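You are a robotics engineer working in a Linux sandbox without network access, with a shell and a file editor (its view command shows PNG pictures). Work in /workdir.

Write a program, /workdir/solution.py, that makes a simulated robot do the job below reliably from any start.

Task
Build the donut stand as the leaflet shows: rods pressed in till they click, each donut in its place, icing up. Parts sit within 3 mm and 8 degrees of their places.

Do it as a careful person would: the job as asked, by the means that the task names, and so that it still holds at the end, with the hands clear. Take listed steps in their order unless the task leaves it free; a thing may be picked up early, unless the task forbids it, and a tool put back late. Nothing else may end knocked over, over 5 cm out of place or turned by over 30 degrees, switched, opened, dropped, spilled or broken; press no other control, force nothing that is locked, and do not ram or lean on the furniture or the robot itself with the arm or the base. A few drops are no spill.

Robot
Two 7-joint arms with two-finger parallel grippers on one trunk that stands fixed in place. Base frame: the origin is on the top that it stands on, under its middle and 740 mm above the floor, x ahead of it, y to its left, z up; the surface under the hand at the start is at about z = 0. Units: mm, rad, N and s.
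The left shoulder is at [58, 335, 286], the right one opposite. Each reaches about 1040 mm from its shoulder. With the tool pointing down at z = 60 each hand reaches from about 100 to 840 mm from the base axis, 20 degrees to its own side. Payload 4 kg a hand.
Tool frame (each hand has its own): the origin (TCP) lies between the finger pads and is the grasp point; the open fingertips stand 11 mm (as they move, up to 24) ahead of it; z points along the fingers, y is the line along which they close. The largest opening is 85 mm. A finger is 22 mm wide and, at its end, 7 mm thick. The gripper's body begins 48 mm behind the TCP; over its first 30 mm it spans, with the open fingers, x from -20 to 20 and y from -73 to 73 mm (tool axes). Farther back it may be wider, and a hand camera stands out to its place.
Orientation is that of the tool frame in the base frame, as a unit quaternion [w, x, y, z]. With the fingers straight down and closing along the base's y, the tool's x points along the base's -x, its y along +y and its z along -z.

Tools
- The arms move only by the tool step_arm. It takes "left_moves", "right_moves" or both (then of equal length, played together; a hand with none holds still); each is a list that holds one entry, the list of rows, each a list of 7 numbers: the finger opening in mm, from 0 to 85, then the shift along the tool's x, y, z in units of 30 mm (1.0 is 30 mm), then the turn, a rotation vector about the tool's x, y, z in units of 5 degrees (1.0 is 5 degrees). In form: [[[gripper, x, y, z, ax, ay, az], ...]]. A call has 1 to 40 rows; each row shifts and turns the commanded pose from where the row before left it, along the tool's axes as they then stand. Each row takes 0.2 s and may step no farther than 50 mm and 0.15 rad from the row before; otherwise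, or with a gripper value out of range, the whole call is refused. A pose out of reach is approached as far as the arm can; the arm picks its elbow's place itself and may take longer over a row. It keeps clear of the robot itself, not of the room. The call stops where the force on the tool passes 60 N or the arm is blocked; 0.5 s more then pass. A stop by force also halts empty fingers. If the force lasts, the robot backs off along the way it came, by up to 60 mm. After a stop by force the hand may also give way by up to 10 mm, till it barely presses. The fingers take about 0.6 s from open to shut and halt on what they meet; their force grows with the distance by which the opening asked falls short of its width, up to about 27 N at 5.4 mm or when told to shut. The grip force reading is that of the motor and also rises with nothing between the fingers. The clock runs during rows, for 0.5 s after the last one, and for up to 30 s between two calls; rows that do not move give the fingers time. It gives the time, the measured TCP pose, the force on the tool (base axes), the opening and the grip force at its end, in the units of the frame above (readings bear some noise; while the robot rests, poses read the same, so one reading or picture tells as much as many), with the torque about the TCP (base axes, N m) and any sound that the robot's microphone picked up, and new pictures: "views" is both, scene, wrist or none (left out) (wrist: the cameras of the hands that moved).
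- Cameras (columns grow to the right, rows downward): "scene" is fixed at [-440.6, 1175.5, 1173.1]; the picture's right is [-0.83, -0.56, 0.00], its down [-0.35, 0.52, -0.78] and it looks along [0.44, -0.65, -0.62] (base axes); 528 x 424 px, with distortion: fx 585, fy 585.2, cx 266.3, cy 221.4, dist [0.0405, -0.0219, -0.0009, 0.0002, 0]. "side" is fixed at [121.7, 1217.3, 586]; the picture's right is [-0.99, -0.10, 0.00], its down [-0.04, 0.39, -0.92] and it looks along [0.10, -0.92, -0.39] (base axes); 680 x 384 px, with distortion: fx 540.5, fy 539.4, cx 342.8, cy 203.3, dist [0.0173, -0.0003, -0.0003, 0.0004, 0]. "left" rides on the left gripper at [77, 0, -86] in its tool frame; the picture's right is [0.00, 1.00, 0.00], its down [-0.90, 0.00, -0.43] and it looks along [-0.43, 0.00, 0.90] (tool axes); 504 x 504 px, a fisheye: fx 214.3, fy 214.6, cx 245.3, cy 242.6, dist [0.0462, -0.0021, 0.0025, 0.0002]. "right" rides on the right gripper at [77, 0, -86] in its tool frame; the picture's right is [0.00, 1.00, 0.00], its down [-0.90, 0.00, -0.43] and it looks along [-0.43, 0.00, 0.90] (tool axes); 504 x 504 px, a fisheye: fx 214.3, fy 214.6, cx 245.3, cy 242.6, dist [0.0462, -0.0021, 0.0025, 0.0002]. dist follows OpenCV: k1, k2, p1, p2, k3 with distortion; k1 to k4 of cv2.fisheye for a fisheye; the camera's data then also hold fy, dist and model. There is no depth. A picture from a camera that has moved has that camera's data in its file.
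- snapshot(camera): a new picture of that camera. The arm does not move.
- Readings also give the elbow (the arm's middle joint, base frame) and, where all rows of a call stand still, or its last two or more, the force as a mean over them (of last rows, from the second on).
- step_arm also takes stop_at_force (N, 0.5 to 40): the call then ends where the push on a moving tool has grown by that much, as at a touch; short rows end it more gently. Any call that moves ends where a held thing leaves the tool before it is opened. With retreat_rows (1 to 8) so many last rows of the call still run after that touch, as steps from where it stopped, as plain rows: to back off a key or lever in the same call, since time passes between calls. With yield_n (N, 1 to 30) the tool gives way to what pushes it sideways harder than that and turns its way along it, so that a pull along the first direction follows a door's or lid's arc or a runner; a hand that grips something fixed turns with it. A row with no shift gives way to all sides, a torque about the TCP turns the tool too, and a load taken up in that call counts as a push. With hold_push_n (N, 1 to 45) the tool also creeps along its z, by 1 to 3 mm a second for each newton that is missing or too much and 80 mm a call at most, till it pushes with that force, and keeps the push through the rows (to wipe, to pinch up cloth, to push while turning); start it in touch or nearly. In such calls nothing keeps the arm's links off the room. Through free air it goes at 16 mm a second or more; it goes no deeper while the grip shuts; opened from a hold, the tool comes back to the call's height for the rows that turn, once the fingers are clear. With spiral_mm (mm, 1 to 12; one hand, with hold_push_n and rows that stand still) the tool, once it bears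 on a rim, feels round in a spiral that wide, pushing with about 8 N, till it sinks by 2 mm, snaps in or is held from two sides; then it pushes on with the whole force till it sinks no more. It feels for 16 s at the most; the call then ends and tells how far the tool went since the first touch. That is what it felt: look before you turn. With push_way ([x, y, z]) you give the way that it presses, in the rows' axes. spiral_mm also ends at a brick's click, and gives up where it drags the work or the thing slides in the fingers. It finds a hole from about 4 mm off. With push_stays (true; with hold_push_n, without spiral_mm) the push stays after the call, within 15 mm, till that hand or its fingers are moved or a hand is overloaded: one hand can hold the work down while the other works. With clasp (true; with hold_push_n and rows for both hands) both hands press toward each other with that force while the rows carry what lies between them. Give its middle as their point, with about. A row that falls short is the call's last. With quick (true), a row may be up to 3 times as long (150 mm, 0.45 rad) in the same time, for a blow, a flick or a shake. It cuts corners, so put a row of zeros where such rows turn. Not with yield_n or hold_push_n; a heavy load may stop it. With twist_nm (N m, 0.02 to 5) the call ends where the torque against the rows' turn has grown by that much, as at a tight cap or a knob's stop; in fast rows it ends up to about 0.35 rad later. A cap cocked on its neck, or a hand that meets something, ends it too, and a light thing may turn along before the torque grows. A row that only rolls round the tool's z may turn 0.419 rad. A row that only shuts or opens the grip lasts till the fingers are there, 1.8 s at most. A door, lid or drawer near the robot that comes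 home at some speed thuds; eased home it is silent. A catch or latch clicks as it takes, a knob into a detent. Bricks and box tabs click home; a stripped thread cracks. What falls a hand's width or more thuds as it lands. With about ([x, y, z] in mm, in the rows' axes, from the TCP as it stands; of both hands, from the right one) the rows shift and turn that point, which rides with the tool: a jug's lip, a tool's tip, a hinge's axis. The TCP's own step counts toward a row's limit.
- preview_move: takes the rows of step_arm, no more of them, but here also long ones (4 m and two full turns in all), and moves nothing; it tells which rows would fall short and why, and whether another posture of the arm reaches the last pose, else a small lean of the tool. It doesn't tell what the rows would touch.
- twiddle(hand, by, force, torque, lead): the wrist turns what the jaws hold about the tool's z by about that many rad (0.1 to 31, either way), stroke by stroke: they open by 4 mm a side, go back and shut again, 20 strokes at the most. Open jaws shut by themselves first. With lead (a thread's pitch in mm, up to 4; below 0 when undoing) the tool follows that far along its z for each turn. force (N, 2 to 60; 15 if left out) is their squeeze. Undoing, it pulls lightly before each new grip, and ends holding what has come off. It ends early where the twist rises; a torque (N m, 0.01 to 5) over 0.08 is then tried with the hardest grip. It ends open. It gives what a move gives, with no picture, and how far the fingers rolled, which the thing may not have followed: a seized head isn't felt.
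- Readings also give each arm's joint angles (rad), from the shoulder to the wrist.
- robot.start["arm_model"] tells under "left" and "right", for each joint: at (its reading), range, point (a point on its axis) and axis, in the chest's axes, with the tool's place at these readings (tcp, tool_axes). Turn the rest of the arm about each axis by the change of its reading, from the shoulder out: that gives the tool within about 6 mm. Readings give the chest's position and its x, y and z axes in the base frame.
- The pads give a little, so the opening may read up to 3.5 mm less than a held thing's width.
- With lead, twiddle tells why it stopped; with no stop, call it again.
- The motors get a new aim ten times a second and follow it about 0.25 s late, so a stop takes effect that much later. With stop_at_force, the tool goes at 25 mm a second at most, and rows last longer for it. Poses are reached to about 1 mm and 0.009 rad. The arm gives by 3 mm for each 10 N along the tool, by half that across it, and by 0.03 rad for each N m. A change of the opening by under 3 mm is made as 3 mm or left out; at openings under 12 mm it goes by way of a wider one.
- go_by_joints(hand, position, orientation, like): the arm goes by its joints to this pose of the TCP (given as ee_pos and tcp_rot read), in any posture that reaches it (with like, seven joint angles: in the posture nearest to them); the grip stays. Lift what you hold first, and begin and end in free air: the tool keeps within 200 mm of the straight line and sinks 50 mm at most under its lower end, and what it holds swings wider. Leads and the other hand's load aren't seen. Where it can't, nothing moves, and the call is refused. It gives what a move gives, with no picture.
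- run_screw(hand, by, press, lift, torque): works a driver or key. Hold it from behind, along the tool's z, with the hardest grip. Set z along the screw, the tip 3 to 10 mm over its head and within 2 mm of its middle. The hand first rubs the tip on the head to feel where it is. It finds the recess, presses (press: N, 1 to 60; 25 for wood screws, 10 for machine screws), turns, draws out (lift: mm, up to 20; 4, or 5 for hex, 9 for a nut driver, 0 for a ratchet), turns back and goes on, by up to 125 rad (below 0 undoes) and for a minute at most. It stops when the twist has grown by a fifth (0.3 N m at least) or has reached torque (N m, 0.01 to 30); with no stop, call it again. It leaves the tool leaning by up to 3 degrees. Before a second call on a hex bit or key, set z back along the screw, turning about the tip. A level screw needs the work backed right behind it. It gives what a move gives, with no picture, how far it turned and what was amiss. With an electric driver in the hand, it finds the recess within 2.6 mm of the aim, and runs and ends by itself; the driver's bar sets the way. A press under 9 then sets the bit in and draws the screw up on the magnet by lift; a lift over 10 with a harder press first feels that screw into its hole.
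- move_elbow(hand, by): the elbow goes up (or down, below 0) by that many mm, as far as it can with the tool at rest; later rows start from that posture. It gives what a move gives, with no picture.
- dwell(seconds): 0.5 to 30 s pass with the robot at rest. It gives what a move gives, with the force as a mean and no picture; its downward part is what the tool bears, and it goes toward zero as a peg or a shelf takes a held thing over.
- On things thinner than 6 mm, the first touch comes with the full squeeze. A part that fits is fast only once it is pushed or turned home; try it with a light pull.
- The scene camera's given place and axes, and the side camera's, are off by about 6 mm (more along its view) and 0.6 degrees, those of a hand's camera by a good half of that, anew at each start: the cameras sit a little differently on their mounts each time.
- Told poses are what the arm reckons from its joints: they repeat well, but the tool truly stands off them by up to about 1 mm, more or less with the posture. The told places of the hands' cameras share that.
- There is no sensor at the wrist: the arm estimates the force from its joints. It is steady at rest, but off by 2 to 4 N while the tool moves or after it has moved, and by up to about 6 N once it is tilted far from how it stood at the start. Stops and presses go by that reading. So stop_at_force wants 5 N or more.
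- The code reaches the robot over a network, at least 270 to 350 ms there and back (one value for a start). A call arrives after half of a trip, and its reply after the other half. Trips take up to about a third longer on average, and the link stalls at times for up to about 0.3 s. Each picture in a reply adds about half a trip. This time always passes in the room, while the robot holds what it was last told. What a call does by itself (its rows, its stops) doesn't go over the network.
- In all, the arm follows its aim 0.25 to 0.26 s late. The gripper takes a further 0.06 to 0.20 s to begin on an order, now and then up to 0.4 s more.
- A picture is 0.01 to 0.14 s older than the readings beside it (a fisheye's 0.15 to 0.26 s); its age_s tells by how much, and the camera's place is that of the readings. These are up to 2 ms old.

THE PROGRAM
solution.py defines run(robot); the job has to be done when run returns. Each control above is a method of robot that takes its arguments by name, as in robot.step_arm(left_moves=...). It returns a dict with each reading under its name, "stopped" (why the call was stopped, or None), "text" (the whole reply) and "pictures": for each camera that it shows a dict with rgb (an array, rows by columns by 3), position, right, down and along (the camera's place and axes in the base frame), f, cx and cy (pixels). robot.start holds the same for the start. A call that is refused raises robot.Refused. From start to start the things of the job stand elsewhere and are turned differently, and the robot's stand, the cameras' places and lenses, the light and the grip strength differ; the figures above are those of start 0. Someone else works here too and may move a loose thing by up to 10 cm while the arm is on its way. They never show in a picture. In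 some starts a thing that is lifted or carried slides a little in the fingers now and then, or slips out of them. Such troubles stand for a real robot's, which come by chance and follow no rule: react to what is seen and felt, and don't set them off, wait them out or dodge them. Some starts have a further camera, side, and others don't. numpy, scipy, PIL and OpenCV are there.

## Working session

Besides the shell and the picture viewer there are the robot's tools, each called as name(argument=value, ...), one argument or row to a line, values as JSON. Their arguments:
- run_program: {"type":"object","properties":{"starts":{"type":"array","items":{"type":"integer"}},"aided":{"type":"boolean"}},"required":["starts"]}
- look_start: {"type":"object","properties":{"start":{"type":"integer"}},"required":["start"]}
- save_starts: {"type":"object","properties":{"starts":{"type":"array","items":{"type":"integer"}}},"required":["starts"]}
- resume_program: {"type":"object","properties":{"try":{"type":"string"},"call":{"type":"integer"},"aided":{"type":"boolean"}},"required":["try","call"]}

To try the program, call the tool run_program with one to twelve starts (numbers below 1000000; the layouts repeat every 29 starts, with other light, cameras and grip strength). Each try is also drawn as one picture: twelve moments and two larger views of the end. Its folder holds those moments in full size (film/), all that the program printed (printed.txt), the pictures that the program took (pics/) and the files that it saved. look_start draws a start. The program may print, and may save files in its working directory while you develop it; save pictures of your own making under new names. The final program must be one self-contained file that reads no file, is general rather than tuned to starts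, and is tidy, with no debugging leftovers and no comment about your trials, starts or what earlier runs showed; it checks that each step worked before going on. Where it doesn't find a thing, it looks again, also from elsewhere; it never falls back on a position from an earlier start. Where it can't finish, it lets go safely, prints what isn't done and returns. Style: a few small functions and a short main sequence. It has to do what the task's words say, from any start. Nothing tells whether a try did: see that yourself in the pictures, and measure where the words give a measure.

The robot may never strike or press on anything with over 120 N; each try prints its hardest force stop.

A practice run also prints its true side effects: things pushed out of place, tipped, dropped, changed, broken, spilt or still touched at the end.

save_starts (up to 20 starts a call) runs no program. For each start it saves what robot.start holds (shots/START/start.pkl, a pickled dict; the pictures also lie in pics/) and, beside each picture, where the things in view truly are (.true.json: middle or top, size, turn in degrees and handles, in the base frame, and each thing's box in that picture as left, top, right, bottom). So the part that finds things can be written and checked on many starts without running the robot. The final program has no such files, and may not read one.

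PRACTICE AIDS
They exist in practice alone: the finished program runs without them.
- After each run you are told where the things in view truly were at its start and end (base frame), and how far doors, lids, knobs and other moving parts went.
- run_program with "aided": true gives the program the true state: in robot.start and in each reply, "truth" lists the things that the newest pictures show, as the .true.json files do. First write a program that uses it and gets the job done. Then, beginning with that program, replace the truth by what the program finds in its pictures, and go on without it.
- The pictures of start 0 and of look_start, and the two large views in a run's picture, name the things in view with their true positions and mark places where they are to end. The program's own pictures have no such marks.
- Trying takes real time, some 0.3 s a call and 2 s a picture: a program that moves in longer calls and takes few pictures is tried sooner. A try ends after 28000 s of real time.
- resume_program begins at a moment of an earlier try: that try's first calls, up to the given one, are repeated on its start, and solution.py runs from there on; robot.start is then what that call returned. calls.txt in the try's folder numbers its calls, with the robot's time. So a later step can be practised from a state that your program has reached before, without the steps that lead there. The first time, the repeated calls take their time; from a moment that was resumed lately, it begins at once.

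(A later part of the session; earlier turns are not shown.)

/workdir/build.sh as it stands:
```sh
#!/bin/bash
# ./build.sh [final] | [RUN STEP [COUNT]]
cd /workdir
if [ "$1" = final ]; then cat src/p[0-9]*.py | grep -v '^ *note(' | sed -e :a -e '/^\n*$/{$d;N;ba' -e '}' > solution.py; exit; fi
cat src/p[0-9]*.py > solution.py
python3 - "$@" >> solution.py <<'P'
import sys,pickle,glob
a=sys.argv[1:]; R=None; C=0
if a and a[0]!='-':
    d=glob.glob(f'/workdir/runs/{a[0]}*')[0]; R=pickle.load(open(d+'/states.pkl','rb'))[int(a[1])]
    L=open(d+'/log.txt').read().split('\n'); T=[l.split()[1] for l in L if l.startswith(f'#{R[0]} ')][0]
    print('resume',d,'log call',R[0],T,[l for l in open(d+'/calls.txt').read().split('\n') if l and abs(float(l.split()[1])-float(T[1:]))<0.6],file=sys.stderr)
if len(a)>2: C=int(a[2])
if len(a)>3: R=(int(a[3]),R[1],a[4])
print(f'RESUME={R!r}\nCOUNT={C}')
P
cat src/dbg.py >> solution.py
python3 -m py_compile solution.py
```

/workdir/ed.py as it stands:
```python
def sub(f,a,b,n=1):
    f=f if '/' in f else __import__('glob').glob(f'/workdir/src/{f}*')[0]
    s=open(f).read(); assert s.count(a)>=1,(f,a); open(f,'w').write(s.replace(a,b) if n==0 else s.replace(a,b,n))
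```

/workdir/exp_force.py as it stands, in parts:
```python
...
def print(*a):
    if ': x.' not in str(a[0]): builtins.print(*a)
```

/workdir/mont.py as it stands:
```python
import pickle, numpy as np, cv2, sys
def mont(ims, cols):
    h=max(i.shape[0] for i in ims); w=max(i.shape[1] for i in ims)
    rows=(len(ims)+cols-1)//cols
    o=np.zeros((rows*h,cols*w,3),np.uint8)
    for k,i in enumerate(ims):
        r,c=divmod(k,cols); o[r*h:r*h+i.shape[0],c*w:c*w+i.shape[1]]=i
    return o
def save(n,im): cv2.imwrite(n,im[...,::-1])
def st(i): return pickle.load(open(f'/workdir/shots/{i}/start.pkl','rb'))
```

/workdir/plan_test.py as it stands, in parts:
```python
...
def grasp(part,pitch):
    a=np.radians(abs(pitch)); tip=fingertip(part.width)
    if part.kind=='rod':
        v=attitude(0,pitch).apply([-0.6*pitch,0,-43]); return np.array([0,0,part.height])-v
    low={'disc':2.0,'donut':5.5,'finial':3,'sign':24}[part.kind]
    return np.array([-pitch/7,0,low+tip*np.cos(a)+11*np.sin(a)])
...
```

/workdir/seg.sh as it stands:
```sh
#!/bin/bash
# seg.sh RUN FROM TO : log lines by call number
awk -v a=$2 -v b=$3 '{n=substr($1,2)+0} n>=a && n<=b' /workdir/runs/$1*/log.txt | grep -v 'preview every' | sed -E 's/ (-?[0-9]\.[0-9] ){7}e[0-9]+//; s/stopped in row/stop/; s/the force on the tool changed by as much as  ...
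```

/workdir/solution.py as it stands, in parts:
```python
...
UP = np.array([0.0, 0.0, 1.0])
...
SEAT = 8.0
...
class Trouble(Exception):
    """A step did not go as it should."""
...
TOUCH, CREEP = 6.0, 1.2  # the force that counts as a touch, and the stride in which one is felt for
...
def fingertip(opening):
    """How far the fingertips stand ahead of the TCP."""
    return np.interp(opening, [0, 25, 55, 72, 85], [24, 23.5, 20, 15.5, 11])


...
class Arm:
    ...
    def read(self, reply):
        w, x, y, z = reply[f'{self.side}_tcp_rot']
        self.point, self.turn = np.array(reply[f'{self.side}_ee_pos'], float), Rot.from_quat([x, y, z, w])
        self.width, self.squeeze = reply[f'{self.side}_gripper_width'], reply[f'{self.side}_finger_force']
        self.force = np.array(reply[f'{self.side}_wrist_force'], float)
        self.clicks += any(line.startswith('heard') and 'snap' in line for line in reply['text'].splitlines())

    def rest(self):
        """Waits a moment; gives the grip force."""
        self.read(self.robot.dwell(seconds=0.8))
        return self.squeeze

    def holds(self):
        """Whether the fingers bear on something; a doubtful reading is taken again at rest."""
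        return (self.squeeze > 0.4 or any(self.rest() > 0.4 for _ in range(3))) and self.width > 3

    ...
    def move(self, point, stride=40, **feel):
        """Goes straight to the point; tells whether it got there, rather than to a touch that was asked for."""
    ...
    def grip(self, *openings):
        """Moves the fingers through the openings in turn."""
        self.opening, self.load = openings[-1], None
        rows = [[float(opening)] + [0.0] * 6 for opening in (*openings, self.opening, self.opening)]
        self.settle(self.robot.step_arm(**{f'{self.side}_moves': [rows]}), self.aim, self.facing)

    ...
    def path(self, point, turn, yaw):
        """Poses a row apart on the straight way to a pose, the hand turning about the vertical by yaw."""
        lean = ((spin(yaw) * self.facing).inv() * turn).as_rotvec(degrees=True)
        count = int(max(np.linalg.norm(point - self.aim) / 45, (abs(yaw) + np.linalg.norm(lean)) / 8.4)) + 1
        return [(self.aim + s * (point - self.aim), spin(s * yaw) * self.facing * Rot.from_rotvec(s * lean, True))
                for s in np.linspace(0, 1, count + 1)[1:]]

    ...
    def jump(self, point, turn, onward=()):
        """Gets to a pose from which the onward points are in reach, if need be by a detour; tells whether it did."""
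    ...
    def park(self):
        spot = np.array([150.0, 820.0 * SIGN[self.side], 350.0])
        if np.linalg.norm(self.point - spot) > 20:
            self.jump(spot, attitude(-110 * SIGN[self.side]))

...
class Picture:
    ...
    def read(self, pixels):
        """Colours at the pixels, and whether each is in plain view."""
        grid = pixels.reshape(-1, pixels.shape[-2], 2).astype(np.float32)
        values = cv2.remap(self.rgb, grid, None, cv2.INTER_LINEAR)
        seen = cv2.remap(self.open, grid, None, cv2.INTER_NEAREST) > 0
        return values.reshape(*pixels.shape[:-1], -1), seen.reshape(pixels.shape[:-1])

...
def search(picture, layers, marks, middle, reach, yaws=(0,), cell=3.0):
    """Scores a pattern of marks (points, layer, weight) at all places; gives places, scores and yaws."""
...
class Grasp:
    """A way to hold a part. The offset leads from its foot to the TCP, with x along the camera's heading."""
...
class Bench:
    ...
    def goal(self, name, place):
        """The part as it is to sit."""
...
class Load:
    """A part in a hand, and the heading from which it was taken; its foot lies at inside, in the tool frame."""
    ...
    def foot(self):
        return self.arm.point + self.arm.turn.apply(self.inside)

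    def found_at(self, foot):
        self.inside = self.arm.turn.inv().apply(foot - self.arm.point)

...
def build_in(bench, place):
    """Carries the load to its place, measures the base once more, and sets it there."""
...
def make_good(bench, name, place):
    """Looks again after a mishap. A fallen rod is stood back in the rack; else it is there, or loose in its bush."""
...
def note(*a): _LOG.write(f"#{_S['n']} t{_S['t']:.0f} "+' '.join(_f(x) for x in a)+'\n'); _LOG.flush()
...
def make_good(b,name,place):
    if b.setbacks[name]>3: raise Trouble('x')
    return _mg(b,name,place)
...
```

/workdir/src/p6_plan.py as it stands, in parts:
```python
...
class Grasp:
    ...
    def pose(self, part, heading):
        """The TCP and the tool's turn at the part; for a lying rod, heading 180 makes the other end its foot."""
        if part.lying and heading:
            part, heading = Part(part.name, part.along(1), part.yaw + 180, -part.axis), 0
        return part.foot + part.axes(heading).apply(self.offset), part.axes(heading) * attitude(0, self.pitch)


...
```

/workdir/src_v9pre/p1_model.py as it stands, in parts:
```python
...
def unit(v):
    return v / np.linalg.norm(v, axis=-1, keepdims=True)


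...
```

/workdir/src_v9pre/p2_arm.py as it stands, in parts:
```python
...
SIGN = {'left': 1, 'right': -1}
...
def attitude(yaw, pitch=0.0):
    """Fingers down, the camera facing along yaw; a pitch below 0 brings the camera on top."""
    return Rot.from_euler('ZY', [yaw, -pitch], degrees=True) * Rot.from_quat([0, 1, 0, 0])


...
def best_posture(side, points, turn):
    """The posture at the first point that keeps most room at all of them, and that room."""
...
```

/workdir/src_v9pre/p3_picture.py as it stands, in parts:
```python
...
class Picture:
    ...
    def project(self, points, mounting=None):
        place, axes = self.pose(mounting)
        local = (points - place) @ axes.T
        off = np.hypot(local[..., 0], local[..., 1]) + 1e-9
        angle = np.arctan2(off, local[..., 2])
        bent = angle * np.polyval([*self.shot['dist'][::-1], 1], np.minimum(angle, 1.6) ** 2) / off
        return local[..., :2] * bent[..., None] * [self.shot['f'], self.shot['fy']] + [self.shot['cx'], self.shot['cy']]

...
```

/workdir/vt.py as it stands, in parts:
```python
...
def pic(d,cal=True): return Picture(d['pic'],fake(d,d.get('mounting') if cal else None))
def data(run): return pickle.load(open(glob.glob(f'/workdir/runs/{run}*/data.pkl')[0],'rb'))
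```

```bash
cd /workdir && ./seg.sh 050_start116 229 249 130; for s in 117 118; do echo == $s; grep -v ' \. dwel\| \. step\|picture\| \. go_b\| \. preview\| rack \| base \|stock\|follow\|REFUSED\|TROUBLE x\| set \|calib\|survey' runs/050_start$s/log.txt | cut -c1-130 | awk '/ tried /{n++; if(n%8!=1) next} {print}' | sed -n '2,60p'; done
```

```text
#229 t566 picture 41
#229 t566 base [-0.27 -0.26 -0.02] 0.99
#230 t568  . step r 292.3 31.8 187.7 F -0.9 0.8 -1.1 w 8.00 43.70 
#231 t569  . step r 290.2 46.7 161.6 F -0.6 -0.7 0.1 w 8.00 44.00 
#232 t575  . step r 290.4 46.9 132.6 F -0.7 -0.2 1.6 w 8.00 43.80 stop 28: force
#232 t575 touch [-0.21 0.27 -0.60] [-0.70 -0.20 1.60]
#233 t576  . step r 290.4 46.9 136.9 F -0.7 0.4 -0.5 w 8.00 43.90 
#234 t576 picture 42
#234 t576 foot [-0.01 -0.23 0.00] 1.00
#235 t578  . step r 291.9 31.1 136.7 F -0.4 1.8 -1.1 w 8.00 43.80 
#236 t580  . step r 292.4 32.1 127.5 F 0.1 -0.1 0.2 w 8.00 43.60 
#237 t584  . step r 292.6 32.0 116.8 F -0.3 0.5 1.5 w 8.00 45.00 stop 12: force
#237 t584 tried [0.00 0.00 0.00] [0.24 0.01 -15.80] 19.00 [-0.30 0.50 1.50]
#238 t585  . step r 292.7 32.2 116.8 F -0.9 -0.4 8.0 w 8.00 44.70 
#239 t586  . step r 293.2 32.5 116.7 F -1.6 -1.7 14.0 w 8.00 44.10 
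#240 t587  . step r 293.3 32.9 116.7 F -1.4 -2.7 20.1 w 8.00 43.80 
#241 t588  . step r 294.5 32.7 116.0 F -2.3 -3.3 24.8 w 7.60 43.90 
#242 t589  . step r 295.4 33.2 114.4 F -0.8 -3.7 26.1 w 7.60 43.80 
#243 t590  . step r 295.6 32.8 112.4 F -1.4 -4.0 27.9 w 7.60 44.10 
#244 t592  . step r 295.7 32.8 112.4 F -2.4 -5.2 33.6 w 7.60 43.50 
#245 t592  . step r 295.7 32.9 112.3 F -2.2 -6.3 39.8 w 7.60 43.70 
#246 t594  . step r 295.7 33.0 112.2 F -3.2 -7.6 46.0 w 7.60 43.70 
#247 t595  . step r 295.8 33.1 112.1 F -3.7 -8.8 52.1 w 7.60 43.30 
#248 t596  . step r 296.0 33.3 112.0 F -4.7 -9.9 58.3 w 7.60 44.10 
#248 t596 TROUBLE it did not click
#249 t598  . step r 292.3 31.7 220.1 F -0.8 0.2 -0.7 w 7.60 43.90 
== 117
#65 t195 take medium rod right 10 8 0 0.54
#77 t215 grip 8.20 22.50 [-0.27 -0.05 -0.31]
#83 t224 FORCED [228.00 -206.60 308.10]
#83 t224 TROUBLE forced drop
#100 t270 lies 0.99 [238.00 -137.49 75.00] [0.99 0.99] [226.33 -203.84 27.97] [259.00 -77.75 27.98] 130.25
#100 t270 take medium rod right 45 8 0 0.93
#113 t305 grip 7.40 22.60 [0.00 0.10 -0.20]
#123 t333 touch [0.54 -0.00 0.50] [-0.80 0.30 0.90]
#127 t339 tried [0.00 0.00 0.00] [0.44 -0.79 4.20] 17 [-0.10 -0.20 0.80]
#159 t378 tried [1.30 -1.30 0.00] [1.70 -0.99 3.57] 17 [-1.00 0.40 1.10]
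#191 t418 tried [0.00 -2.60 0.00] [0.24 -2.44 3.47] 17 [-0.10 -0.40 -0.80]
#212 t444 TROUBLE it does not go in
#221 t461 TROUBLE again the rod does not touch down
#241 t501 lies 0.58 [440.00 403.08 90.00] [0.50 0.57] [429.85 392.67 111.91] [410.69 445.60 114.36] 56.35
#250 t524 lies 0.39 [264.00 -211.99 18.00] [0.46 0.40] [244.82 -224.30 29.45] [309.55 -204.49 33.67] 67.82
#250 t524 take medium rod left 0 8 180 0.41
#257 t552 lean 0.27 [10.96 13.67 0.00]
#257 t552 TROUBLE it does not stand where it was sought
#275 t596 lies 0.58 [440.00 401.18 90.00] [0.52 0.57] [431.09 391.82 109.09] [410.27 444.87 115.71] 57.37
#284 t617 lies 0.40 [272.00 -219.59 18.00] [0.48 0.42] [243.87 -224.20 28.86] [317.75 -200.99 28.85] 77.43
#284 t617 take medium rod right 10 8 0 0.54
#291 t636 lean 0.83 [2.88 -14.30 0.00]
#291 t636 TROUBLE it does not stand where it was sought
#297 t644 GAVE UP medium rod
#297 t644 STEP 0 long rod middle
#297 t644 take long rod right 0 8 0 0.43
#309 t663 grip 8.20 22.80 [-0.20 -0.18 0.50]
#315 t672 FORCED [275.30 -186.20 333.90]
#315 t672 TROUBLE forced drop
#340 t741 lies 0.93 [270.00 -259.69 87.00] [0.93 0.94] [262.91 -337.23 3.68] [276.84 -185.94 38.26] 155.82
#340 t741 take long rod right 35 8 0 0.95
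#353 t777 grip 8.20 23.10 [-0.04 0.01 -1.09]
#363 t800 touch [0.41 0.55 1.03] [0.40 -0.30 0.00]
#376 t822 take long rod right 0 8 180 0.43
#383 t830 lean 0.76 [-1.49 3.80 0.00]
#389 t841 grip 8.20 22.50 [-0.64 0.42 0.34]
#400 t865 touch [0.23 0.10 0.45] [-1.10 -0.50 -0.40]
#402 t866 foot [2.33 -0.45 0.00] 1.00
#405 t874 tried [0.00 0.00 0.00] [0.20 0.20 -15.90] 19.00 [-1.30 -0.10 0.30]
#413 t883 TROUBLE the right hand did not get to [ 260. -147.   94.] (stopped in row 1 (right hand): the force on the tool passed i
#422 t906 touch [0.77 -0.50 -4.99] [-0.80 0.30 0.30]
#444 t958 lies 0.50 [466.00 584.79 90.00] [0.38 0.51] [460.91 569.80 146.65] [458.27 695.73 83.15] 141.06
#453 t980 lies 0.38 [292.00 -212.99 18.00] [0.53 0.45] [245.51 -223.55 29.33] [318.80 -200.56 29.32] 76.81
#453 t980 take long rod left 0 8 100 0.33
#460 t1003 lean 0.10 [16.32 17.68 0.00]
#460 t1003 TROUBLE it does not stand where it was sought
#477 t1047 lies 0.50 [466.00 622.30 90.00] [0.39 0.49] [465.81 502.37 18.08] [465.23 648.23 189.29] 224.92
#486 t1070 lies 0.39 [292.00 -213.39 18.00] [0.56 0.46] [244.79 -223.93 28.61] [320.11 -200.24 28.60] 78.96
#486 t1070 take long rod right 10 8 200 0.41
#493 t1083 lean 0.81 [5.88 20.51 0.00]
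#493 t1083 TROUBLE it does not stand where it was sought
#499 t1091 GAVE UP long rod
#499 t1091 STEP 0 short rod right
#499 t1091 take short rod right 0 8 120 0.77
#511 t1110 grip 8.20 22.40 [-0.37 0.53 -0.40]
#517 t1119 FORCED [363.70 -163.40 282.50]
#517 t1119 TROUBLE forced drop
#542 t1198 lies 0.97 [334.00 -201.70 51.00] [0.98 0.99] [303.36 -244.51 27.37] [367.09 -161.69 27.38] 104.51
#542 t1198 TROUBLE it is not to be seen, or no hand has room at it
== 118
#61 t160 take medium rod right 0 8 40 0.69
#73 t182 grip 8.10 37.80 [0.12 -0.09 0.90]
#79 t191 FORCED [227.10 -55.10 307.80]
#79 t191 TROUBLE forced drop
#96 t241 lies 0.91 [286.00 5.00 48.00] [0.95 0.98] [245.64 -36.51 28.88] [329.54 60.89 27.37] 128.57
#96 t241 take medium rod left 35 8 0 0.54
#110 t276 grip 8.10 37.90 [-0.90 -0.50 -0.20]
#120 t303 touch [0.16 -0.73 0.93] [0.30 -0.50 4.80]
#125 t313 tried [0.00 0.00 0.00] [0.24 0.32 -12.06] 17 [0.50 0.10 5.40]
#129 t318 take medium rod left 0 8 140 0.63
#136 t332 lean 0.91 [0.40 0.22 0.00]
#142 t342 grip 7.50 37.60 [-0.10 0.44 -0.40]
#153 t363 touch [-0.21 0.06 -0.40] [0.70 -1.60 2.10]
#155 t364 foot [1.85 0.11 0.00] 1.00
#159 t372 pressed [153.10 104.00 90.10] [-2.30 -1.70 7.70]
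#166 t380 STEP 1 long rod middle
#166 t380 take long rod right 0 8 300 0.41
#179 t414 grip 8.10 37.40 [-0.28 0.51 0.30]
#185 t421 FORCED [348.00 -264.70 334.10]
#185 t421 TROUBLE forced drop
#202 t468 lies 0.42 [278.00 -250.05 168.00] [0.57 0.58] [347.73 -259.79 35.50] [215.47 -235.31 35.57] 134.51
#202 t468 take long rod right 45 8 180 2.44
#215 t502 grip 7.50 38.10 [-0.10 -0.10 -0.50]
#225 t523 touch [-0.60 0.35 13.03] [-0.60 -2.50 2.50]
#234 t539 take long rod right 0 8 0 0.41
#241 t548 lean 0.72 [12.17 10.94 0.00]
#241 t548 TROUBLE it does not stand where it was sought
#258 t590 lies 0.47 [296.00 544.69 0.00] [0.55 0.45] [217.15 542.68 21.96] [414.50 544.61 22.70] 197.36
#258 t590 take long rod left 0 8 160 0.39
#264 t604 lean 0.40 [-8.34 -11.13 0.00]
#264 t604 TROUBLE it does not stand where it was sought
#282 t644 lies 0.54 [444.00 603.37 90.00] [0.48 0.54] [441.16 568.28 47.94] [440.62 674.64 21.15] 109.68
#291 t662 lies 0.37 [396.00 -245.76 69.00] [0.10 0.33] [325.83 -292.03 11.50] [406.49 -303.91 94.86] 116.60
#291 t662 take long rod right 0 8 200 0.41
#298 t673 lean 0.81 [12.75 7.84 0.00]
#298 t673 TROUBLE it does not stand where it was sought
#304 t680 GAVE UP long rod
#304 t680 STEP 1 short rod right
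#304 t680 take short rod right 0 8 260 0.64
#316 t697 grip 8.10 38.10 [-0.64 -0.21 -0.30]
#322 t705 FORCED [324.10 -84.20 281.70]
#322 t705 TROUBLE forced drop
#339 t753 lies 0.81 [374.00 -110.05 150.00] [0.92 0.97] [417.97 -135.12 3.96] [329.36 -85.01 3.95] 101.79
#339 t753 take short rod left 55 8 0 0.73
#353 t786 grip 7.50 37.30 [-0.20 0.10 -0.60]
#363 t810 touch [0.39 -0.06 2.34] [-1.20 0.00 6.10]
#376 t830 take short rod left 0 8 80 0.48
#383 t846 lean 0.89 [0.99 0.81 0.00]
#389 t855 grip 7.50 37.80 [-0.08 0.02 -0.80]
#400 t876 touch [0.37 0.21 -0.30] [0.50 -1.50 2.40]
#402 t877 foot [0.68 -1.47 0.00] 1.00
#414 t894 TROUBLE it did not click
#423 t912 touch [-1.09 -0.20 -2.51] [1.70 -0.10 2.50]
#432 t927 tried [-1.30 0.00 0.00] [-1.87 0.53 3.90] 17 [2.40 -1.00 3.30]
#459 t984 lies 0.68 [444.00 593.61 90.00] [0.54 0.56] [440.28 565.79 46.09] [440.78 676.03 23.22] 112.59
#459 t984 TROUBLE it is not to be seen, or no hand has room at it
#476 t1022 lies 0.62 [444.00 592.69 90.00] [0.49 0.59] [440.85 569.52 54.86] [441.05 667.50 17.77] 104.76
#476 t1022 TROUBLE it is not to be seen, or no hand has room at it
#481 t1028 GAVE UP short rod
```

```bash
cd /workdir && cat vt.py crop.py; grep -n "picture\|lies\|grip\| take" runs/050_start116/log.txt | sed -n '/#17[0-9]/,/#23[5-9]/p' | cut -c1-100; grep -n "picture" runs/050_start116/log.txt | sed -n '30,44p'
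```

```text
import glob,pickle,types,time
for _f in sorted(glob.glob('/workdir/src/p[1-5]*_*.py')): exec(open(_f).read())
from mont import mont,save,st
def fake(d,mounting=None):
    return types.SimpleNamespace(mounting=np.zeros(6) if mounting is None else mounting,width=d['width'],point=d['point'],turn=Rot.from_quat(d['turn']),side=d['side'])
def sets(pat='runs/01[01]_start*/data.pkl'):
    for f in sorted(glob.glob(pat)):
        D=pickle.load(open(f,'rb')); T={}
        for d in D:
            for t in d['truth'] or []: T[(t['name'],tuple(t['centre']))]=t
        yield f.split('/')[1],D,list(T.values())
def startsets():
    import lay
    for i in range(29):
        s=st(i); D=[]
        for side in SIGN:
            w,x,y,z=s[side+'_tcp_rot']; D.append(dict(tag='start',side=side,pic=s['pictures'][side],point=np.array(s[side+'_ee_pos']),turn=[x,y,z,w],width=85))
        yield i,D,lay.truth(i)

def pic(d,cal=True): return Picture(d['pic'],fake(d,d.get('mounting') if cal else None))
def data(run): return pickle.load(open(glob.glob(f'/workdir/runs/{run}*/data.pkl')[0],'rb'))
# crop.py RUN k1,k2,... [half] [scale] [cols] : crops round a point ahead of the TCP
import sys
from vt import *
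from PIL import Image
D=data(sys.argv[1]); ks=[int(k) for k in sys.argv[2].split(',')]
half=int(sys.argv[3]) if len(sys.argv)>3 else 100; sc=float(sys.argv[4]) if len(sys.argv)>4 else 2; cols=int(sys.argv[5]) if len(sys.argv)>5 else 4
ims=[]
for k in ks:
    d=D[k]; p=pic(d); u,v=p.project(d['point']+Rot.from_quat(d['turn']).apply([0,0,50])).astype(int)
    u=np.clip(u,half,504-half); v=np.clip(v,half,504-half)
    im=(255*(d['pic']['rgb'][v-half:v+half,u-half:u+half]/255.)**0.8).astype(np.uint8)
    im=cv2.resize(im,None,fx=sc,fy=sc,interpolation=cv2.INTER_CUBIC); cv2.putText(im,str(k),(4,18),0,0.6,(255,255,0),2); ims.append(im)
Image.fromarray(mont(ims,min(cols,len(ims)))).save('v/a.png')
210:#170 t445 picture 35
212:#172 t447 picture 36
215:#174 t450 lies 0.93 [444.00 -218.00 78.00] [0.96 0.98] [427.92 -293.24 4.67] [462.04 -144.84 4.8
216:#174 t450 take long rod right 45 8 180 1.90
230:#187 t481 grip 8.00 43.30 [0.00 -0.90 0.00]
239:#195 t501 picture 37
245:#199 t511 picture 38
255:#206 t527 take long rod right 0 8 0 0.43
261:#212 t540 picture 39
263:#213 t540 picture 40
271:#219 t551 grip 8.00 43.70 [0.10 0.07 0.20]
282:#229 t566 picture 41
289:#234 t576 picture 42
316:#257 t611 picture 43
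331:#269 t642 picture 44
333:#271 t648 picture 45
336:#274 t660 picture 46
343:#278 t668 picture 47
345:#280 t671 picture 48
348:#282 t674 lies 0.67 [402.00 70.09 39.00] [0.90 0.93] [359.86 34.63 4.86] [458.07 116.32 3.16] 12
353:#286 t690 picture 49
355:#288 t696 picture 50
358:#291 t707 picture 51
365:#295 t716 picture 52
367:#297 t718 picture 53
370:#299 t722 lies 0.71 [408.00 74.20 39.00] [0.89 0.91] [360.30 35.13 5.46] [458.23 116.50 3.78] 12
383:#304 t730 take short rod left 0 8 60 0.65
389:#310 t743 picture 54
397:#316 t752 grip 8.00 43.90 [0.26 -0.10 0.80]
409:#326 t774 picture 55
411:#328 t779 picture 56
414:#331 t790 picture 57
422:#336 t806 picture 58
424:#338 t808 picture 59
427:#340 t812 lies 0.96 [222.00 -33.80 144.00] [0.95 0.97] [268.05 -70.12 29.53] [185.79 -7.09 29.53
428:#340 t812 take short rod right 45 8 180 0.47
442:#353 t835 grip 8.00 43.60 [-0.10 0.10 -0.30]
451:#361 t850 picture 60
457:#365 t859 picture 61
464:#370 t868 picture 62
470:#374 t872 picture 63
476:#378 t878 picture 64
483:#383 t884 picture 65
489:#387 t889 picture 66
496:#392 t896 picture 67
502:#396 t900 picture 68
509:#401 t907 picture 69
515:#405 t912 picture 70
522:#410 t919 picture 71
528:#414 t924 picture 72
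535:#419 t930 picture 73
541:#423 t935 picture 74
547:#427 t940 picture 75
554:#432 t946 picture 76
561:#437 t952 picture 77
567:#441 t957 picture 78
574:#446 t964 picture 79
580:#450 t968 picture 80
587:#455 t975 picture 81
593:#459 t979 picture 82
608:#470 t993 picture 83
614:#474 t1001 picture 84
625:#483 t1021 picture 85
627:#485 t1027 picture 86
630:#488 t1038 picture 87
637:#492 t1047 picture 88
639:#494 t1050 picture 89
642:#496 t1053 lies 0.89 [412.00 77.80 39.00] [0.88 0.91] [359.91 34.58 5.01] [458.26 116.33 3.33] 1
646:#500 t1063 picture 90
648:#502 t1065 picture 91
651:#504 t1068 lies 0.67 [438.00 593.71 90.00] [0.52 0.56] [429.38 590.66 115.15] [411.67 638.10 112
652:#504 t1068 take short rod left 0 8 20 0.36
658:#510 t1086 picture 92
665:#515 t1102 picture 93
667:#517 t1108 picture 94
670:#520 t1119 picture 95
677:#524 t1128 picture 96
679:#526 t1130 picture 97
682:#528 t1134 lies 0.88 [412.00 77.62 39.00] [0.80 0.91] [359.71 34.51 5.77] [457.67 116.01 4.08] 1
686:#532 t1144 picture 98
688:#534 t1146 picture 99
691:#536 t1150 lies 0.61 [440.00 597.92 90.00] [0.49 0.54] [429.50 591.54 113.51] [411.86 645.73 113
692:#536 t1150 take short rod left 0 8 60 0.65
698:#542 t1163 picture 100
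700:#543 t1163 picture 101
708:#549 t1175 grip 7.60 43.90 [0.42 -0.55 -0.39]
717:#557 t1186 picture 102
724:#562 t1196 picture 103
752:#585 t1228 picture 104
153:#129 t352 picture 29
155:#131 t354 picture 30
178:#145 t388 picture 31
197:#160 t415 picture 32
199:#162 t420 picture 33
202:#165 t432 picture 34
210:#170 t445 picture 35
212:#172 t447 picture 36
239:#195 t501 picture 37
245:#199 t511 picture 38
261:#212 t540 picture 39
263:#213 t540 picture 40
282:#229 t566 picture 41
289:#234 t576 picture 42
316:#257 t611 picture 43
```

```bash
cd /workdir && cat > d18.py <<'E'
from vt import *
from PIL import Image
def strip(d,a,b,cell=0.2,pad=10,w=9):
    p=pic(d); a,b=np.array(a,float),np.array(b,float); ax=unit(b-a); L=np.linalg.norm(b-a)
    side=unit(np.cross(ax,(a+b)/2-p.pose()[0]))
    s=np.arange(-pad,L+pad,cell); t=np.arange(-w,w,cell)
    P=a+s[None,:,None]*ax+t[:,None,None]*side
    px=p.project(P).astype(np.float32)
    return cv2.remap(d['pic']['rgb'],px,None,cv2.INTER_CUBIC)
if __name__=='__main__':
    ims=[]
    for run,ks,a,b in (('050_start116',(35,36),[427.92,-293.24,4.67],[462.04,-144.84,4.83]),('050_start116',(58,59),[268.05,-70.12,29.53],[185.79,-7.09,29.53]),('050_start116',(47,48),[359.86,34.63,4.86],[458.07,116.32,3.16])):
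        D=data(run)
        for k in ks: ims.append(strip(D[k],a,b))
    W=max(i.shape[1] for i in ims)
    Image.fromarray(np.vstack([np.pad(i,((0,4),(0,W-i.shape[1]),(0,0))) for i in ims])).save('v/a.png')
E
python3 d18.py && echo ok
```

```text
ok
```

View /workdir/v/a.png

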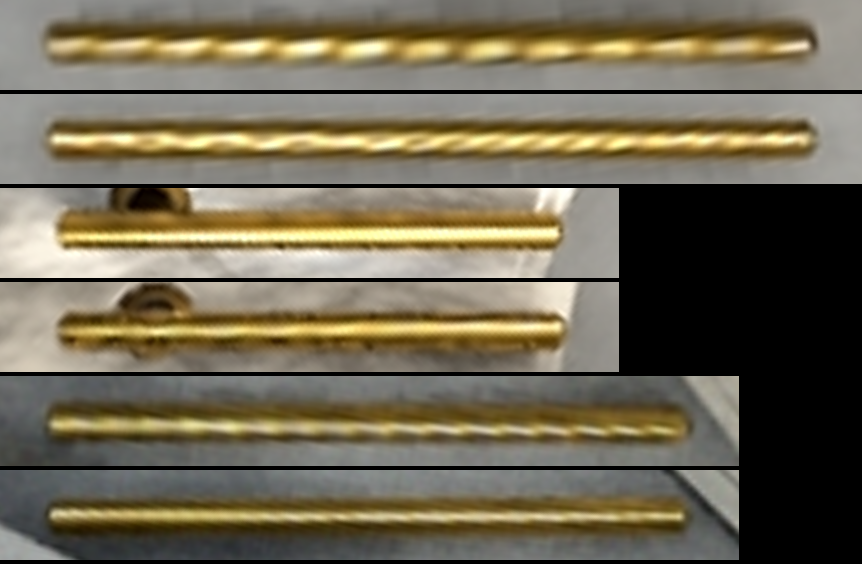

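```bash
cd /workdir
grep -h pressed runs/04[6-9]*/log.txt | awk '{gsub(/\]/,""); print int($NF/5)*5}' | sort -n | uniq -c | tr '\n' ' '; cat > d19.py <<'E'
from d14 import *
for side in SIGN:
    s=-SIGN[side]; out=np.array([0,s,0.])
    for end in ([350,0,270],[420,0,270],[420,0,330],[480,0,270]):
        end=np.array(end,float); r=[]
        for p in (0,45,60,75,90):
            turn=Rot.from_euler('x',90*s,degrees=True)*attitude(-90*s,p); pt=end-out*70
            r.append(round(best_posture(side,[pt,pt-60*out],turn)[1],2))
        t=[]
        for h in (0,180):
            turn=Rot.from_euler('x',90*s,degrees=True)*attitude(h,0); q,room=best_posture(side,[end-out*10,end-out*150],turn)
            t.append((h,round(room,2),np.round(q,1)))
        print(side,end,'give',r,'take',t)
E
python3 d19.py
```

```text
      7 0       6 5      35 10       6 15 left [350.   0. 270.] give [np.float64(-0.25), 0.45, 0.45, 0.45, 0.45] take [(0, np.float64(0.4), array([ 0. ,  0.8,  0. ,  2.4, -1.6,  1.6, -1.5])), (180, np.float64(0.4), array([ 0. ,  0.8,  0. ,  2.4, -1.6,  1.6,  1.6]))]
left [420.   0. 270.] give [np.float64(-0.06), 0.45, 0.45, 0.45, 0.45] take [(0, 0.41, array([-0.4,  0.9, -0.6,  2.2, -1.5,  1.1, -1.8])), (180, 0.41, array([-0.4,  0.9, -0.6,  2.2, -1.5,  1.1,  1.4]))]
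left [420.   0. 330.] give [np.float64(0.11), 0.45, 0.45, 0.45, 0.45] take [(0, 0.41, array([-0.5,  0.7, -0.7,  2.1, -1.5,  1.1, -1.9])), (180, 0.41, array([-0.5,  0.7, -0.7,  2.1, -1.5,  1.1,  1.2]))]
left [480.   0. 270.] give [np.float64(0.1), 0.45, 0.45, 0.45, 0.45] take [(0, 0.41, array([-0.4,  0.9, -0.6,  2. , -1.4,  1.1, -1.9])), (180, 0.41, array([-0.4,  0.9, -0.6,  2. , -1.4,  1.1,  1.2]))]
right [350.   0. 270.] give [np.float64(-0.25), 0.45, 0.45, 0.45, 0.45] take [(0, np.float64(0.4), array([ 0. ,  0.8, -0. ,  2.4, -1.6,  1.6, -1.5])), (180, np.float64(0.4), array([ 0. ,  0.8, -0. ,  2.4, -1.6,  1.6,  1.6]))]
right [420.   0. 270.] give [np.float64(-0.06), 0.45, 0.45, 0.45, 0.45] take [(0, 0.41, array([-0.4,  0.9, -0.6,  2.2, -1.5,  1.1, -1.8])), (180, 0.41, array([-0.4,  0.9, -0.6,  2.2, -1.5,  1.1,  1.4]))]
right [420.   0. 330.] give [np.float64(0.11), 0.45, 0.45, 0.45, 0.45] take [(0, 0.41, array([-0.5,  0.7, -0.7,  2.1, -1.5,  1.1, -1.9])), (180, 0.41, array([-0.5,  0.7, -0.7,  2.1, -1.5,  1.1,  1.2]))]
right [480.   0. 270.] give [np.float64(0.1), 0.45, 0.45, 0.45, 0.45] take [(0, 0.41, array([-0.4,  0.9, -0.6,  2. , -1.4,  1.1, -1.9])), (180, 0.41, array([-0.4,  0.9, -0.6,  2. , -1.4,  1.1,  1.2]))]
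```

```bash
cd /workdir && python3 - <<'E'
import glob,re,collections
C=collections.Counter()
for f in glob.glob('runs/04[3-9]*/log.txt'):
    L=open(f).read().split('\n')
    for i,l in enumerate(L):
        if ' pressed ' in l:
            j=i-1; m=0
            while ' foot ' not in L[j]:
                g=re.search(r' F \S+ \S+ (\S+)',L[j]); 
                if g: m=max(m,float(g.group(1)))
                j-=1
            C[int(m/5)*5]+=1
print(sorted(C.items()))
E
python3 - <<'E'
import sys; sys.path.insert(0,'/workdir')
from ed import sub
sub('p1', '''class Part:''', '''class Silent(Trouble):
    """A rod has not clicked; only one of its two like ends does."""


class Part:''')
sub('p2', "SIGN = {'left': 1, 'right': -1}\n", "SIGN, OTHER = {'left': 1, 'right': -1}, {'left': 'right', 'right': 'left'}\n")
sub('p7', "self.arms['left' if side == 'right' else 'right'].park()", "self.arms[OTHER[side]].park()")
sub('p8', '''def take(bench, goal):''', '''def meet(giver, taker, inside, pitch, end):
    """Brings both hands to face each other across the robot's front, the giver with a rod's foot at the end."""
    out = np.array([0.0, SIGN[taker.side], 0.0])
    for arm, way, lean, offset, headings in ((taker, out, 0, 45 * UP, (0, 180)), (giver, -out, pitch, inside, (-90, 90))):
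        turns = [Rot.from_euler('x', -90 * way[1], degrees=True) * attitude(heading, lean) for heading in headings]
        turn = max(turns, key=lambda turn: best_posture(arm.side, [end - turn.apply(offset)], turn)[1])
        point = end - turn.apply(offset)
        if not (arm.jump(point + 90 * way, turn, [point - 60 * way]) and arm.move(point)):
            raise Trouble('the hands do not get together')
    return out


def hand_over(bench):
    """Passes a rod to the other hand, which feels for its free end and takes it there, crosswise to the first."""
    load, giver, taker = bench.load, bench.load.arm, bench.arms[OTHER[bench.load.arm.side]]
    taker.grip(0)
    out = meet(giver, taker, load.inside, load.grasp.pitch, np.array([430.0, 0.0, 310.0]))
    if taker.move(taker.aim - 47 * out, CREEP, stop_at_force=TOUCH):
        raise Trouble('its end is not felt')
    pads = giver.point + giver.turn.apply([[x, 0, fingertip(8)] for x in (-11, 11)])
    touch, depth = taker.point, min(40, ((taker.point - pads) @ out).min() - fingertip(0) - 4)
    note('felt end', (touch - load.foot()) @ out - 24, depth)
    taker.move(touch + 4 * out)
    taker.grip(30)
    taker.move(touch - depth * out, 10)
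    taker.grip(0)
    taker.rest()
    note('passed', taker.width, taker.squeeze, taker.force, giver.force)
    if not taker.holds():
        raise Trouble('the other hand missed it')
    rod, rise = Part(load.part.name, load.part.foot), load.part.height - depth + fingertip(8)
    giver.grip(40)
    bench.load = taker.load = Load(taker, rod, Grasp(0, rise * UP, 8, 30), 0, rise * UP)
    bench.busy = taker.side
    giver.move(giver.aim - 80 * giver.facing.apply(UP))
    taker.move(taker.aim + 100 * out)
    giver.park()


def take(bench, goal):''')
sub('p8', '''        if arm.force[2] > 55 or arm.point[2] + 48 < goal.height:
            raise Trouble('it did not click')
''', '''        if arm.force[2] > 50 or arm.point[2] + 48 < goal.height:
            load.found_at(np.array([*load.foot()[:2], SEAT]))
            raise Silent('it did not click')
''')
sub('p9', '''            if attempt:
                make_good(bench, name, place)
            take(bench, bench.goal(name, place))
            build_in(bench, place)
        except Trouble as trouble:
''', '''            if attempt and not bench.load:
                make_good(bench, name, place)
            if bench.load:
                bench.load.arm.rise()
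                hand_over(bench)
            else:
                take(bench, bench.goal(name, place))
            build_in(bench, place)
        except Silent:
            print(f'The {name} ({place}) did not click, and is turned end for end.')
            note('TROUBLE silent')
        except Trouble as trouble:
''')
E
cat > exp_hand.py <<'E'

_take=take
def take(b,goal):
    _take(b,goal)
    for _ in range({'medium rod':1,'long rod':2,'short rod':1}[goal.name] if not b.setbacks[goal.name] else 0):
        hand_over(b)
E
./build.sh - 0 3 && cat exp_hand.py >> solution.py
```

```text
[(0, 7), (5, 6), (10, 35), (15, 6)]
```

```bash
cd /workdir && python3 - <<'E'
import re
from ed import sub
s=open('src/p8_hand.py').read()
a=s.index('def meet('); b=s.index('def hand_over(')
s=s[:a]+'''def present(arm, inside, pitch, headings):
    """Takes a hand to its own side of the robot's front, to pass a level rod; gives where its TCP is to go from there."""
    aside, meeting = np.array([0.0, SIGN[arm.side], 0.0]), np.array([430.0, 0.0, 310.0])
    turns = [Rot.from_euler('x', -90 * aside[1], degrees=True) * attitude(heading, pitch) for heading in headings]
    turn = max(turns, key=lambda turn: best_posture(arm.side, [meeting - turn.apply(inside)], turn)[1])
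    point = meeting - turn.apply(inside)
    if not arm.jump(point + 90 * aside, turn, [point - 70 * aside]):
        raise Trouble('the hands do not get together')
    return point


'''+s[b:]
open('src/p8_hand.py','w').write(s)
sub('p8','''    out = meet(giver, taker, load.inside, load.grasp.pitch, np.array([430.0, 0.0, 310.0]))
''','''    out, ready = np.array([0.0, SIGN[taker.side], 0.0]), present(taker, 45 * UP, 0, (0, 180))
    giver.move(present(giver, load.inside, load.grasp.pitch, (-90, 90)))
    taker.move(ready)
''')
E
./build.sh - 0 3 && cat exp_hand.py >> solution.py
```

```text
(no output)
```

run_program(
  starts=[116],
)

```text
start 116: the program ran to its end; ended at 788 s after 370 calls; force stops 0; side effects: none; picture: runs/051_start116/film.png
truly, at the start (base frame, mm): marble base middle [279.0, 38.0, 12.0], turned -113.0 degrees; oak disc middle [269.0, -210.0, 26.0], turned -70.0 degrees; strawberry ring donut middle [320.0, 414.0, 18.0], turned -129.0 degrees; vanilla ring donut middle [399.0, 414.0, 18.0], turned -82.0 degrees; chocolate ring donut middle [241.0, 414.0, 18.0], turned -35.0 degrees; horseshoe finial middle [205.0, -238.0, 52.0], turned -70.0 degrees; oak disc middle [294.0, -281.0, 26.0], turned -70.0 degrees; chocolate ring donut middle [241.0, 335.0, 18.0], turned 153.0 degrees; strawberry ring donut middle [320.0, 335.0, 18.0], turned -160.0 degrees; vanilla ring donut middle [399.0, 335.0, 18.0], turned -113.0 degrees; strawberry ring donut middle [320.0, 256.0, 18.0], turned -66.0 degrees; trophy finial middle [228.0, -304.0, 51.0], turned -70.0 degrees; oak disc middle [319.0, -351.0, 26.0], turned -70.0 degrees; vanilla ring donut middle [399.0, 256.0, 18.0], turned 122.0 degrees; chocolate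 ring donut middle [241.0, 256.0, 18.0], turned 169.0 degrees; rose finial middle [252.0, -370.0, 51.0], turned -70.0 degrees
truly, at the end (base frame, mm): marble base middle [279.0, 38.0, 12.0], turned -113.0 degrees; oak disc middle [269.0, -210.0, 26.0], turned -70.0 degrees; strawberry ring donut middle [320.0, 414.0, 18.0], turned -129.0 degrees; vanilla ring donut middle [399.0, 414.0, 18.0], turned -82.0 degrees; chocolate ring donut middle [241.0, 414.0, 18.0], turned -35.0 degrees; horseshoe finial middle [205.0, -238.0, 52.0], turned -70.0 degrees; oak disc middle [294.0, -281.0, 26.0], turned -70.0 degrees; chocolate ring donut middle [241.0, 335.0, 18.0], turned 153.0 degrees; strawberry ring donut middle [320.0, 335.0, 18.0], turned -160.0 degrees; vanilla ring donut middle [399.0, 335.0, 18.0], turned -113.0 degrees; strawberry ring donut middle [320.0, 256.0, 18.0], turned -66.0 degrees; trophy finial middle [228.0, -304.0, 51.0], turned -70.0 degrees; oak disc middle [319.0, -351.0, 26.0], turned -70.0 degrees; vanilla ring donut middle [399.0, 256.0, 18.0], turned 122.0 degrees; chocolate ring donut middle [241.0, 256.0, 18.0], turned 169.0 degrees; rose finial middle [252.0, -370.0, 51.0], turned -70.0 degrees
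The medium rod (left) did not click, and is turned end for end.
The short rod (right) did not click, and is turned end for end.
The donut stand is built.
```

```bash
cd /workdir; grep -v ' \. dwel\| \. step\|picture\| \. go_b\| \. preview every\| rack \| base \|stock' runs/051_start116/log.txt | cut -c1-150 | sed -n '4,70p'
```

```text
#65 t193 STEP 0 medium rod left
#65 t193 take medium rod right 0 8 40 0.69
#77 t215 grip 8.00 43.90 [0.28 0.07 -0.20]
#88 t250 felt end -3.10 40
#93 t258 passed 7.60 43.40 [-5.00 -2.50 0.50] [-2.70 0.40 1.30]
#97 t267 set 140 0.38
#98 t267 REFUSED go_by_joints it found no way there; nothing moved
#107 t285 touch [0.45 -0.96 1.46] [-0.80 -0.60 2.20]
#109 t286 foot [0.62 0.49 0.00] 1.00
#112 t293 tried [0.00 0.00 0.00] [-0.04 -0.28 -16.00] 19.00 [-1.20 -1.00 2.90]
#130 t312 TROUBLE silent
#134 t317 REFUSED go_by_joints it found no way there; nothing moved
#142 t343 felt end -3.70 40
#147 t352 passed 7.60 43.90 [-2.30 0.70 1.30] [-4.60 -2.90 -1.60]
#151 t365 set 0 0.36
#159 t387 touch [0.05 0.36 0.16] [-0.40 -0.90 2.10]
#161 t388 foot [1.75 -0.39 0.00] 1.00
#164 t396 tried [0.00 0.00 0.00] [1.06 -0.53 -14.80] 19.00 [1.20 1.20 1.50]
#166 t398 pressed [331.70 121.00 118.20] [2.00 0.40 8.60]
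#173 t408 STEP 1 long rod middle
#173 t408 take long rod right 0 8 200 0.40
#185 t429 grip 8.00 43.60 [0.13 0.34 0.00]
#196 t460 felt end -3.10 40
#201 t469 passed 8.00 43.20 [-4.00 -1.70 -1.40] [-2.50 0.80 1.40]
#213 t501 felt end -2.44 40
#218 t509 passed 7.60 43.90 [-2.80 0.80 2.40] [-4.50 -2.80 -2.30]
#222 t518 set 0 0.36
#230 t541 touch [1.02 0.31 0.26] [-0.80 1.50 1.70]
#232 t542 foot [0.24 0.04 0.00] 1.00
#235 t549 tried [0.00 0.00 0.00] [-0.51 0.46 -14.80] 19.00 [0.20 0.20 2.20]
#237 t552 pressed [293.40 32.20 144.30] [-0.10 -3.50 12.10]
#244 t560 STEP 2 short rod right
#244 t560 take short rod right 0 8 80 0.66
#256 t583 grip 8.00 44.10 [-0.21 -0.17 0.40]
#263 t597 REFUSED go_by_joints it found no way there; nothing moved
#264 t597  . preview right hand would fall short: row 20, 21, 22 (row 20: joint 1, 6, 7 at its end (1 is at the shoulder); short by 7.0 mm and 0.105 r
#270 t620 felt end -3.20 26.34
#275 t628 passed 7.60 44.00 [-4.40 -3.10 2.20] [-2.50 0.70 0.10]
#279 t638 set 320 0.42
#287 t656 touch [-0.46 0.57 0.70] [-0.50 -1.00 0.90]
#289 t657 foot [-0.07 -1.42 0.00] 1.00
#292 t664 tried [0.00 0.00 0.00] [-0.31 -0.23 -16.00] 19.00 [-0.90 -1.10 1.80]
#315 t689 TROUBLE silent
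#325 t717 felt end -2.69 21.66
#330 t725 passed 7.60 44.00 [-2.70 -0.10 1.00] [-4.20 -3.60 -1.60]
#334 t734 set 40 0.44
#335 t734 REFUSED go_by_joints it found no way there; nothing moved
#336 t734  . preview right hand would fall short: row 12, 13, 14, 15, 16, 17, 18, 19, 20, 21, 22 (row 12: joint 6, 7 at its end (1 is at the shoulder)
#337 t734 REFUSED go_by_joints it found no way there; nothing moved
#338 t734  . preview right hand would fall short: row 13, 14, 15, 16, 17, 18, 19, 20, 21, 22, 23 (row 13: joint 6 at its end (1 is at the shoulder); s
#339 t734  . preview right hand would fall short: row 32, 33 (row 32: joint 5, 7 at its end (1 is at the shoulder); short by 5.0 mm and 0.105 rad; ano
#340 t734 REFUSED go_by_joints it found no way there; nothing moved
#341 t734 REFUSED go_by_joints it found no way there; nothing moved
#342 t734  . preview right hand would fall short: row 13, 14, 15, 16, 17, 18, 19, 20, 21, 22, 23 (row 13: joint 6 at its end (1 is at the shoulder); s
#343 t734  . preview right hand would fall short: row 32, 33 (row 32: joint 5, 7 at its end (1 is at the shoulder); short by 5.0 mm and 0.105 rad; ano
#344 t734  . preview right hand would fall short: row 12, 13, 14, 15, 16, 17, 18, 19, 20, 21, 22 (row 12: joint 6, 7 at its end (1 is at the shoulder)
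#345 t734 REFUSED go_by_joints it found no way there; nothing moved
#346 t734  . preview right hand would fall short: row 13, 14, 15, 16, 17, 18, 19, 20, 21, 22, 23 (row 13: joint 6 at its end (1 is at the shoulder); s
#347 t734  . preview right hand would fall short: row 32, 33 (row 32: joint 5, 7 at its end (1 is at the shoulder); short by 5.0 mm and 0.105 rad; ano
#355 t763 touch [0.07 0.17 1.02] [-0.40 -0.20 1.30]
#357 t764 foot [2.15 -0.71 0.00] 1.00
#360 t771 tried [0.00 0.00 0.00] [-0.00 -0.54 -14.70] 19.00 [-0.30 0.30 1.00]
#362 t773 pressed [254.70 -53.30 111.30] [-0.30 -1.90 13.30]
```

View /workdir/runs/051_start116/film.png

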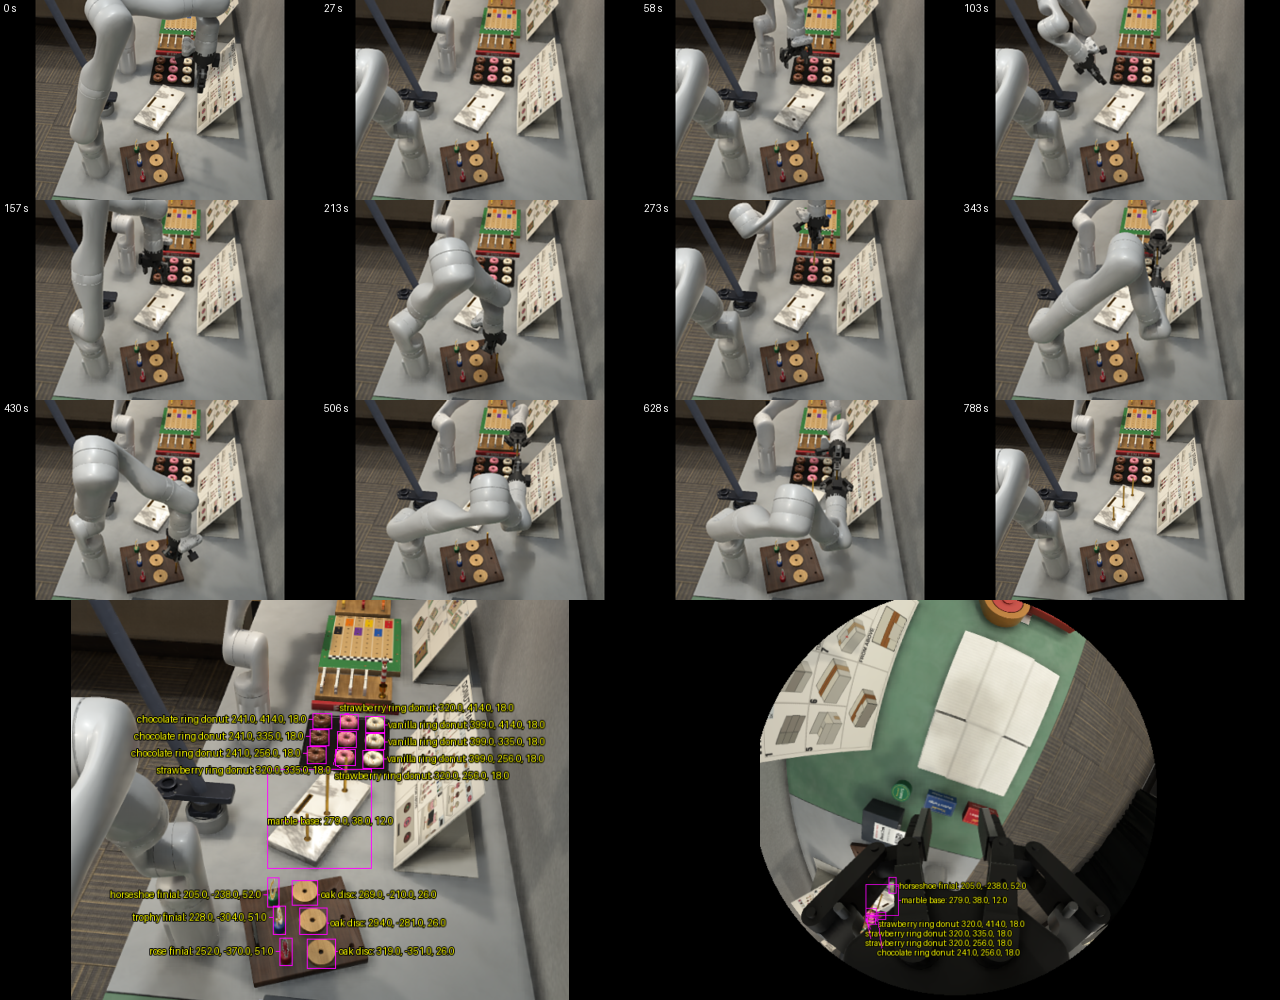

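```bash
cd /workdir && grep "picture\| lies" runs/050_start117/log.txt | awk '{n=substr($1,2)+0} n>=240 && n<=251' | cut -c1-60; grep "picture\| lies\|lean" runs/050_start117/log.txt | awk '{n=substr($1,2)+0} n>=490 && n<=494' | cut -c1-60;  grep "picture\| lies\|lean" runs/050_start118/log.txt | awk '{n=substr($1,2)+0} n>=195 && n<=203' | cut -c1-60;  grep "picture\| lies\|lean" runs/050_start115/log.txt | awk '{n=substr($1,2)+0} n>=196 && n<=204' | cut -c1-60
```

```text
#241 t501 lies 0.58 [440.00 403.08 90.00] [0.50 0.57] [429.8
#246 t518 picture 50
#248 t521 picture 51
#250 t524 lies 0.39 [264.00 -211.99 18.00] [0.46 0.40] [244.
#492 t1083 picture 94
#493 t1083 picture 95
#493 t1083 lean 0.81 [5.88 20.51 0.00]
#198 t463 picture 31
#200 t465 picture 32
#202 t468 lies 0.42 [278.00 -250.05 168.00] [0.57 0.58] [347
#199 t492 picture 35
#201 t494 picture 36
#203 t497 lies 0.48 [284.00 -275.78 24.00] [0.51 0.55] [231.
```

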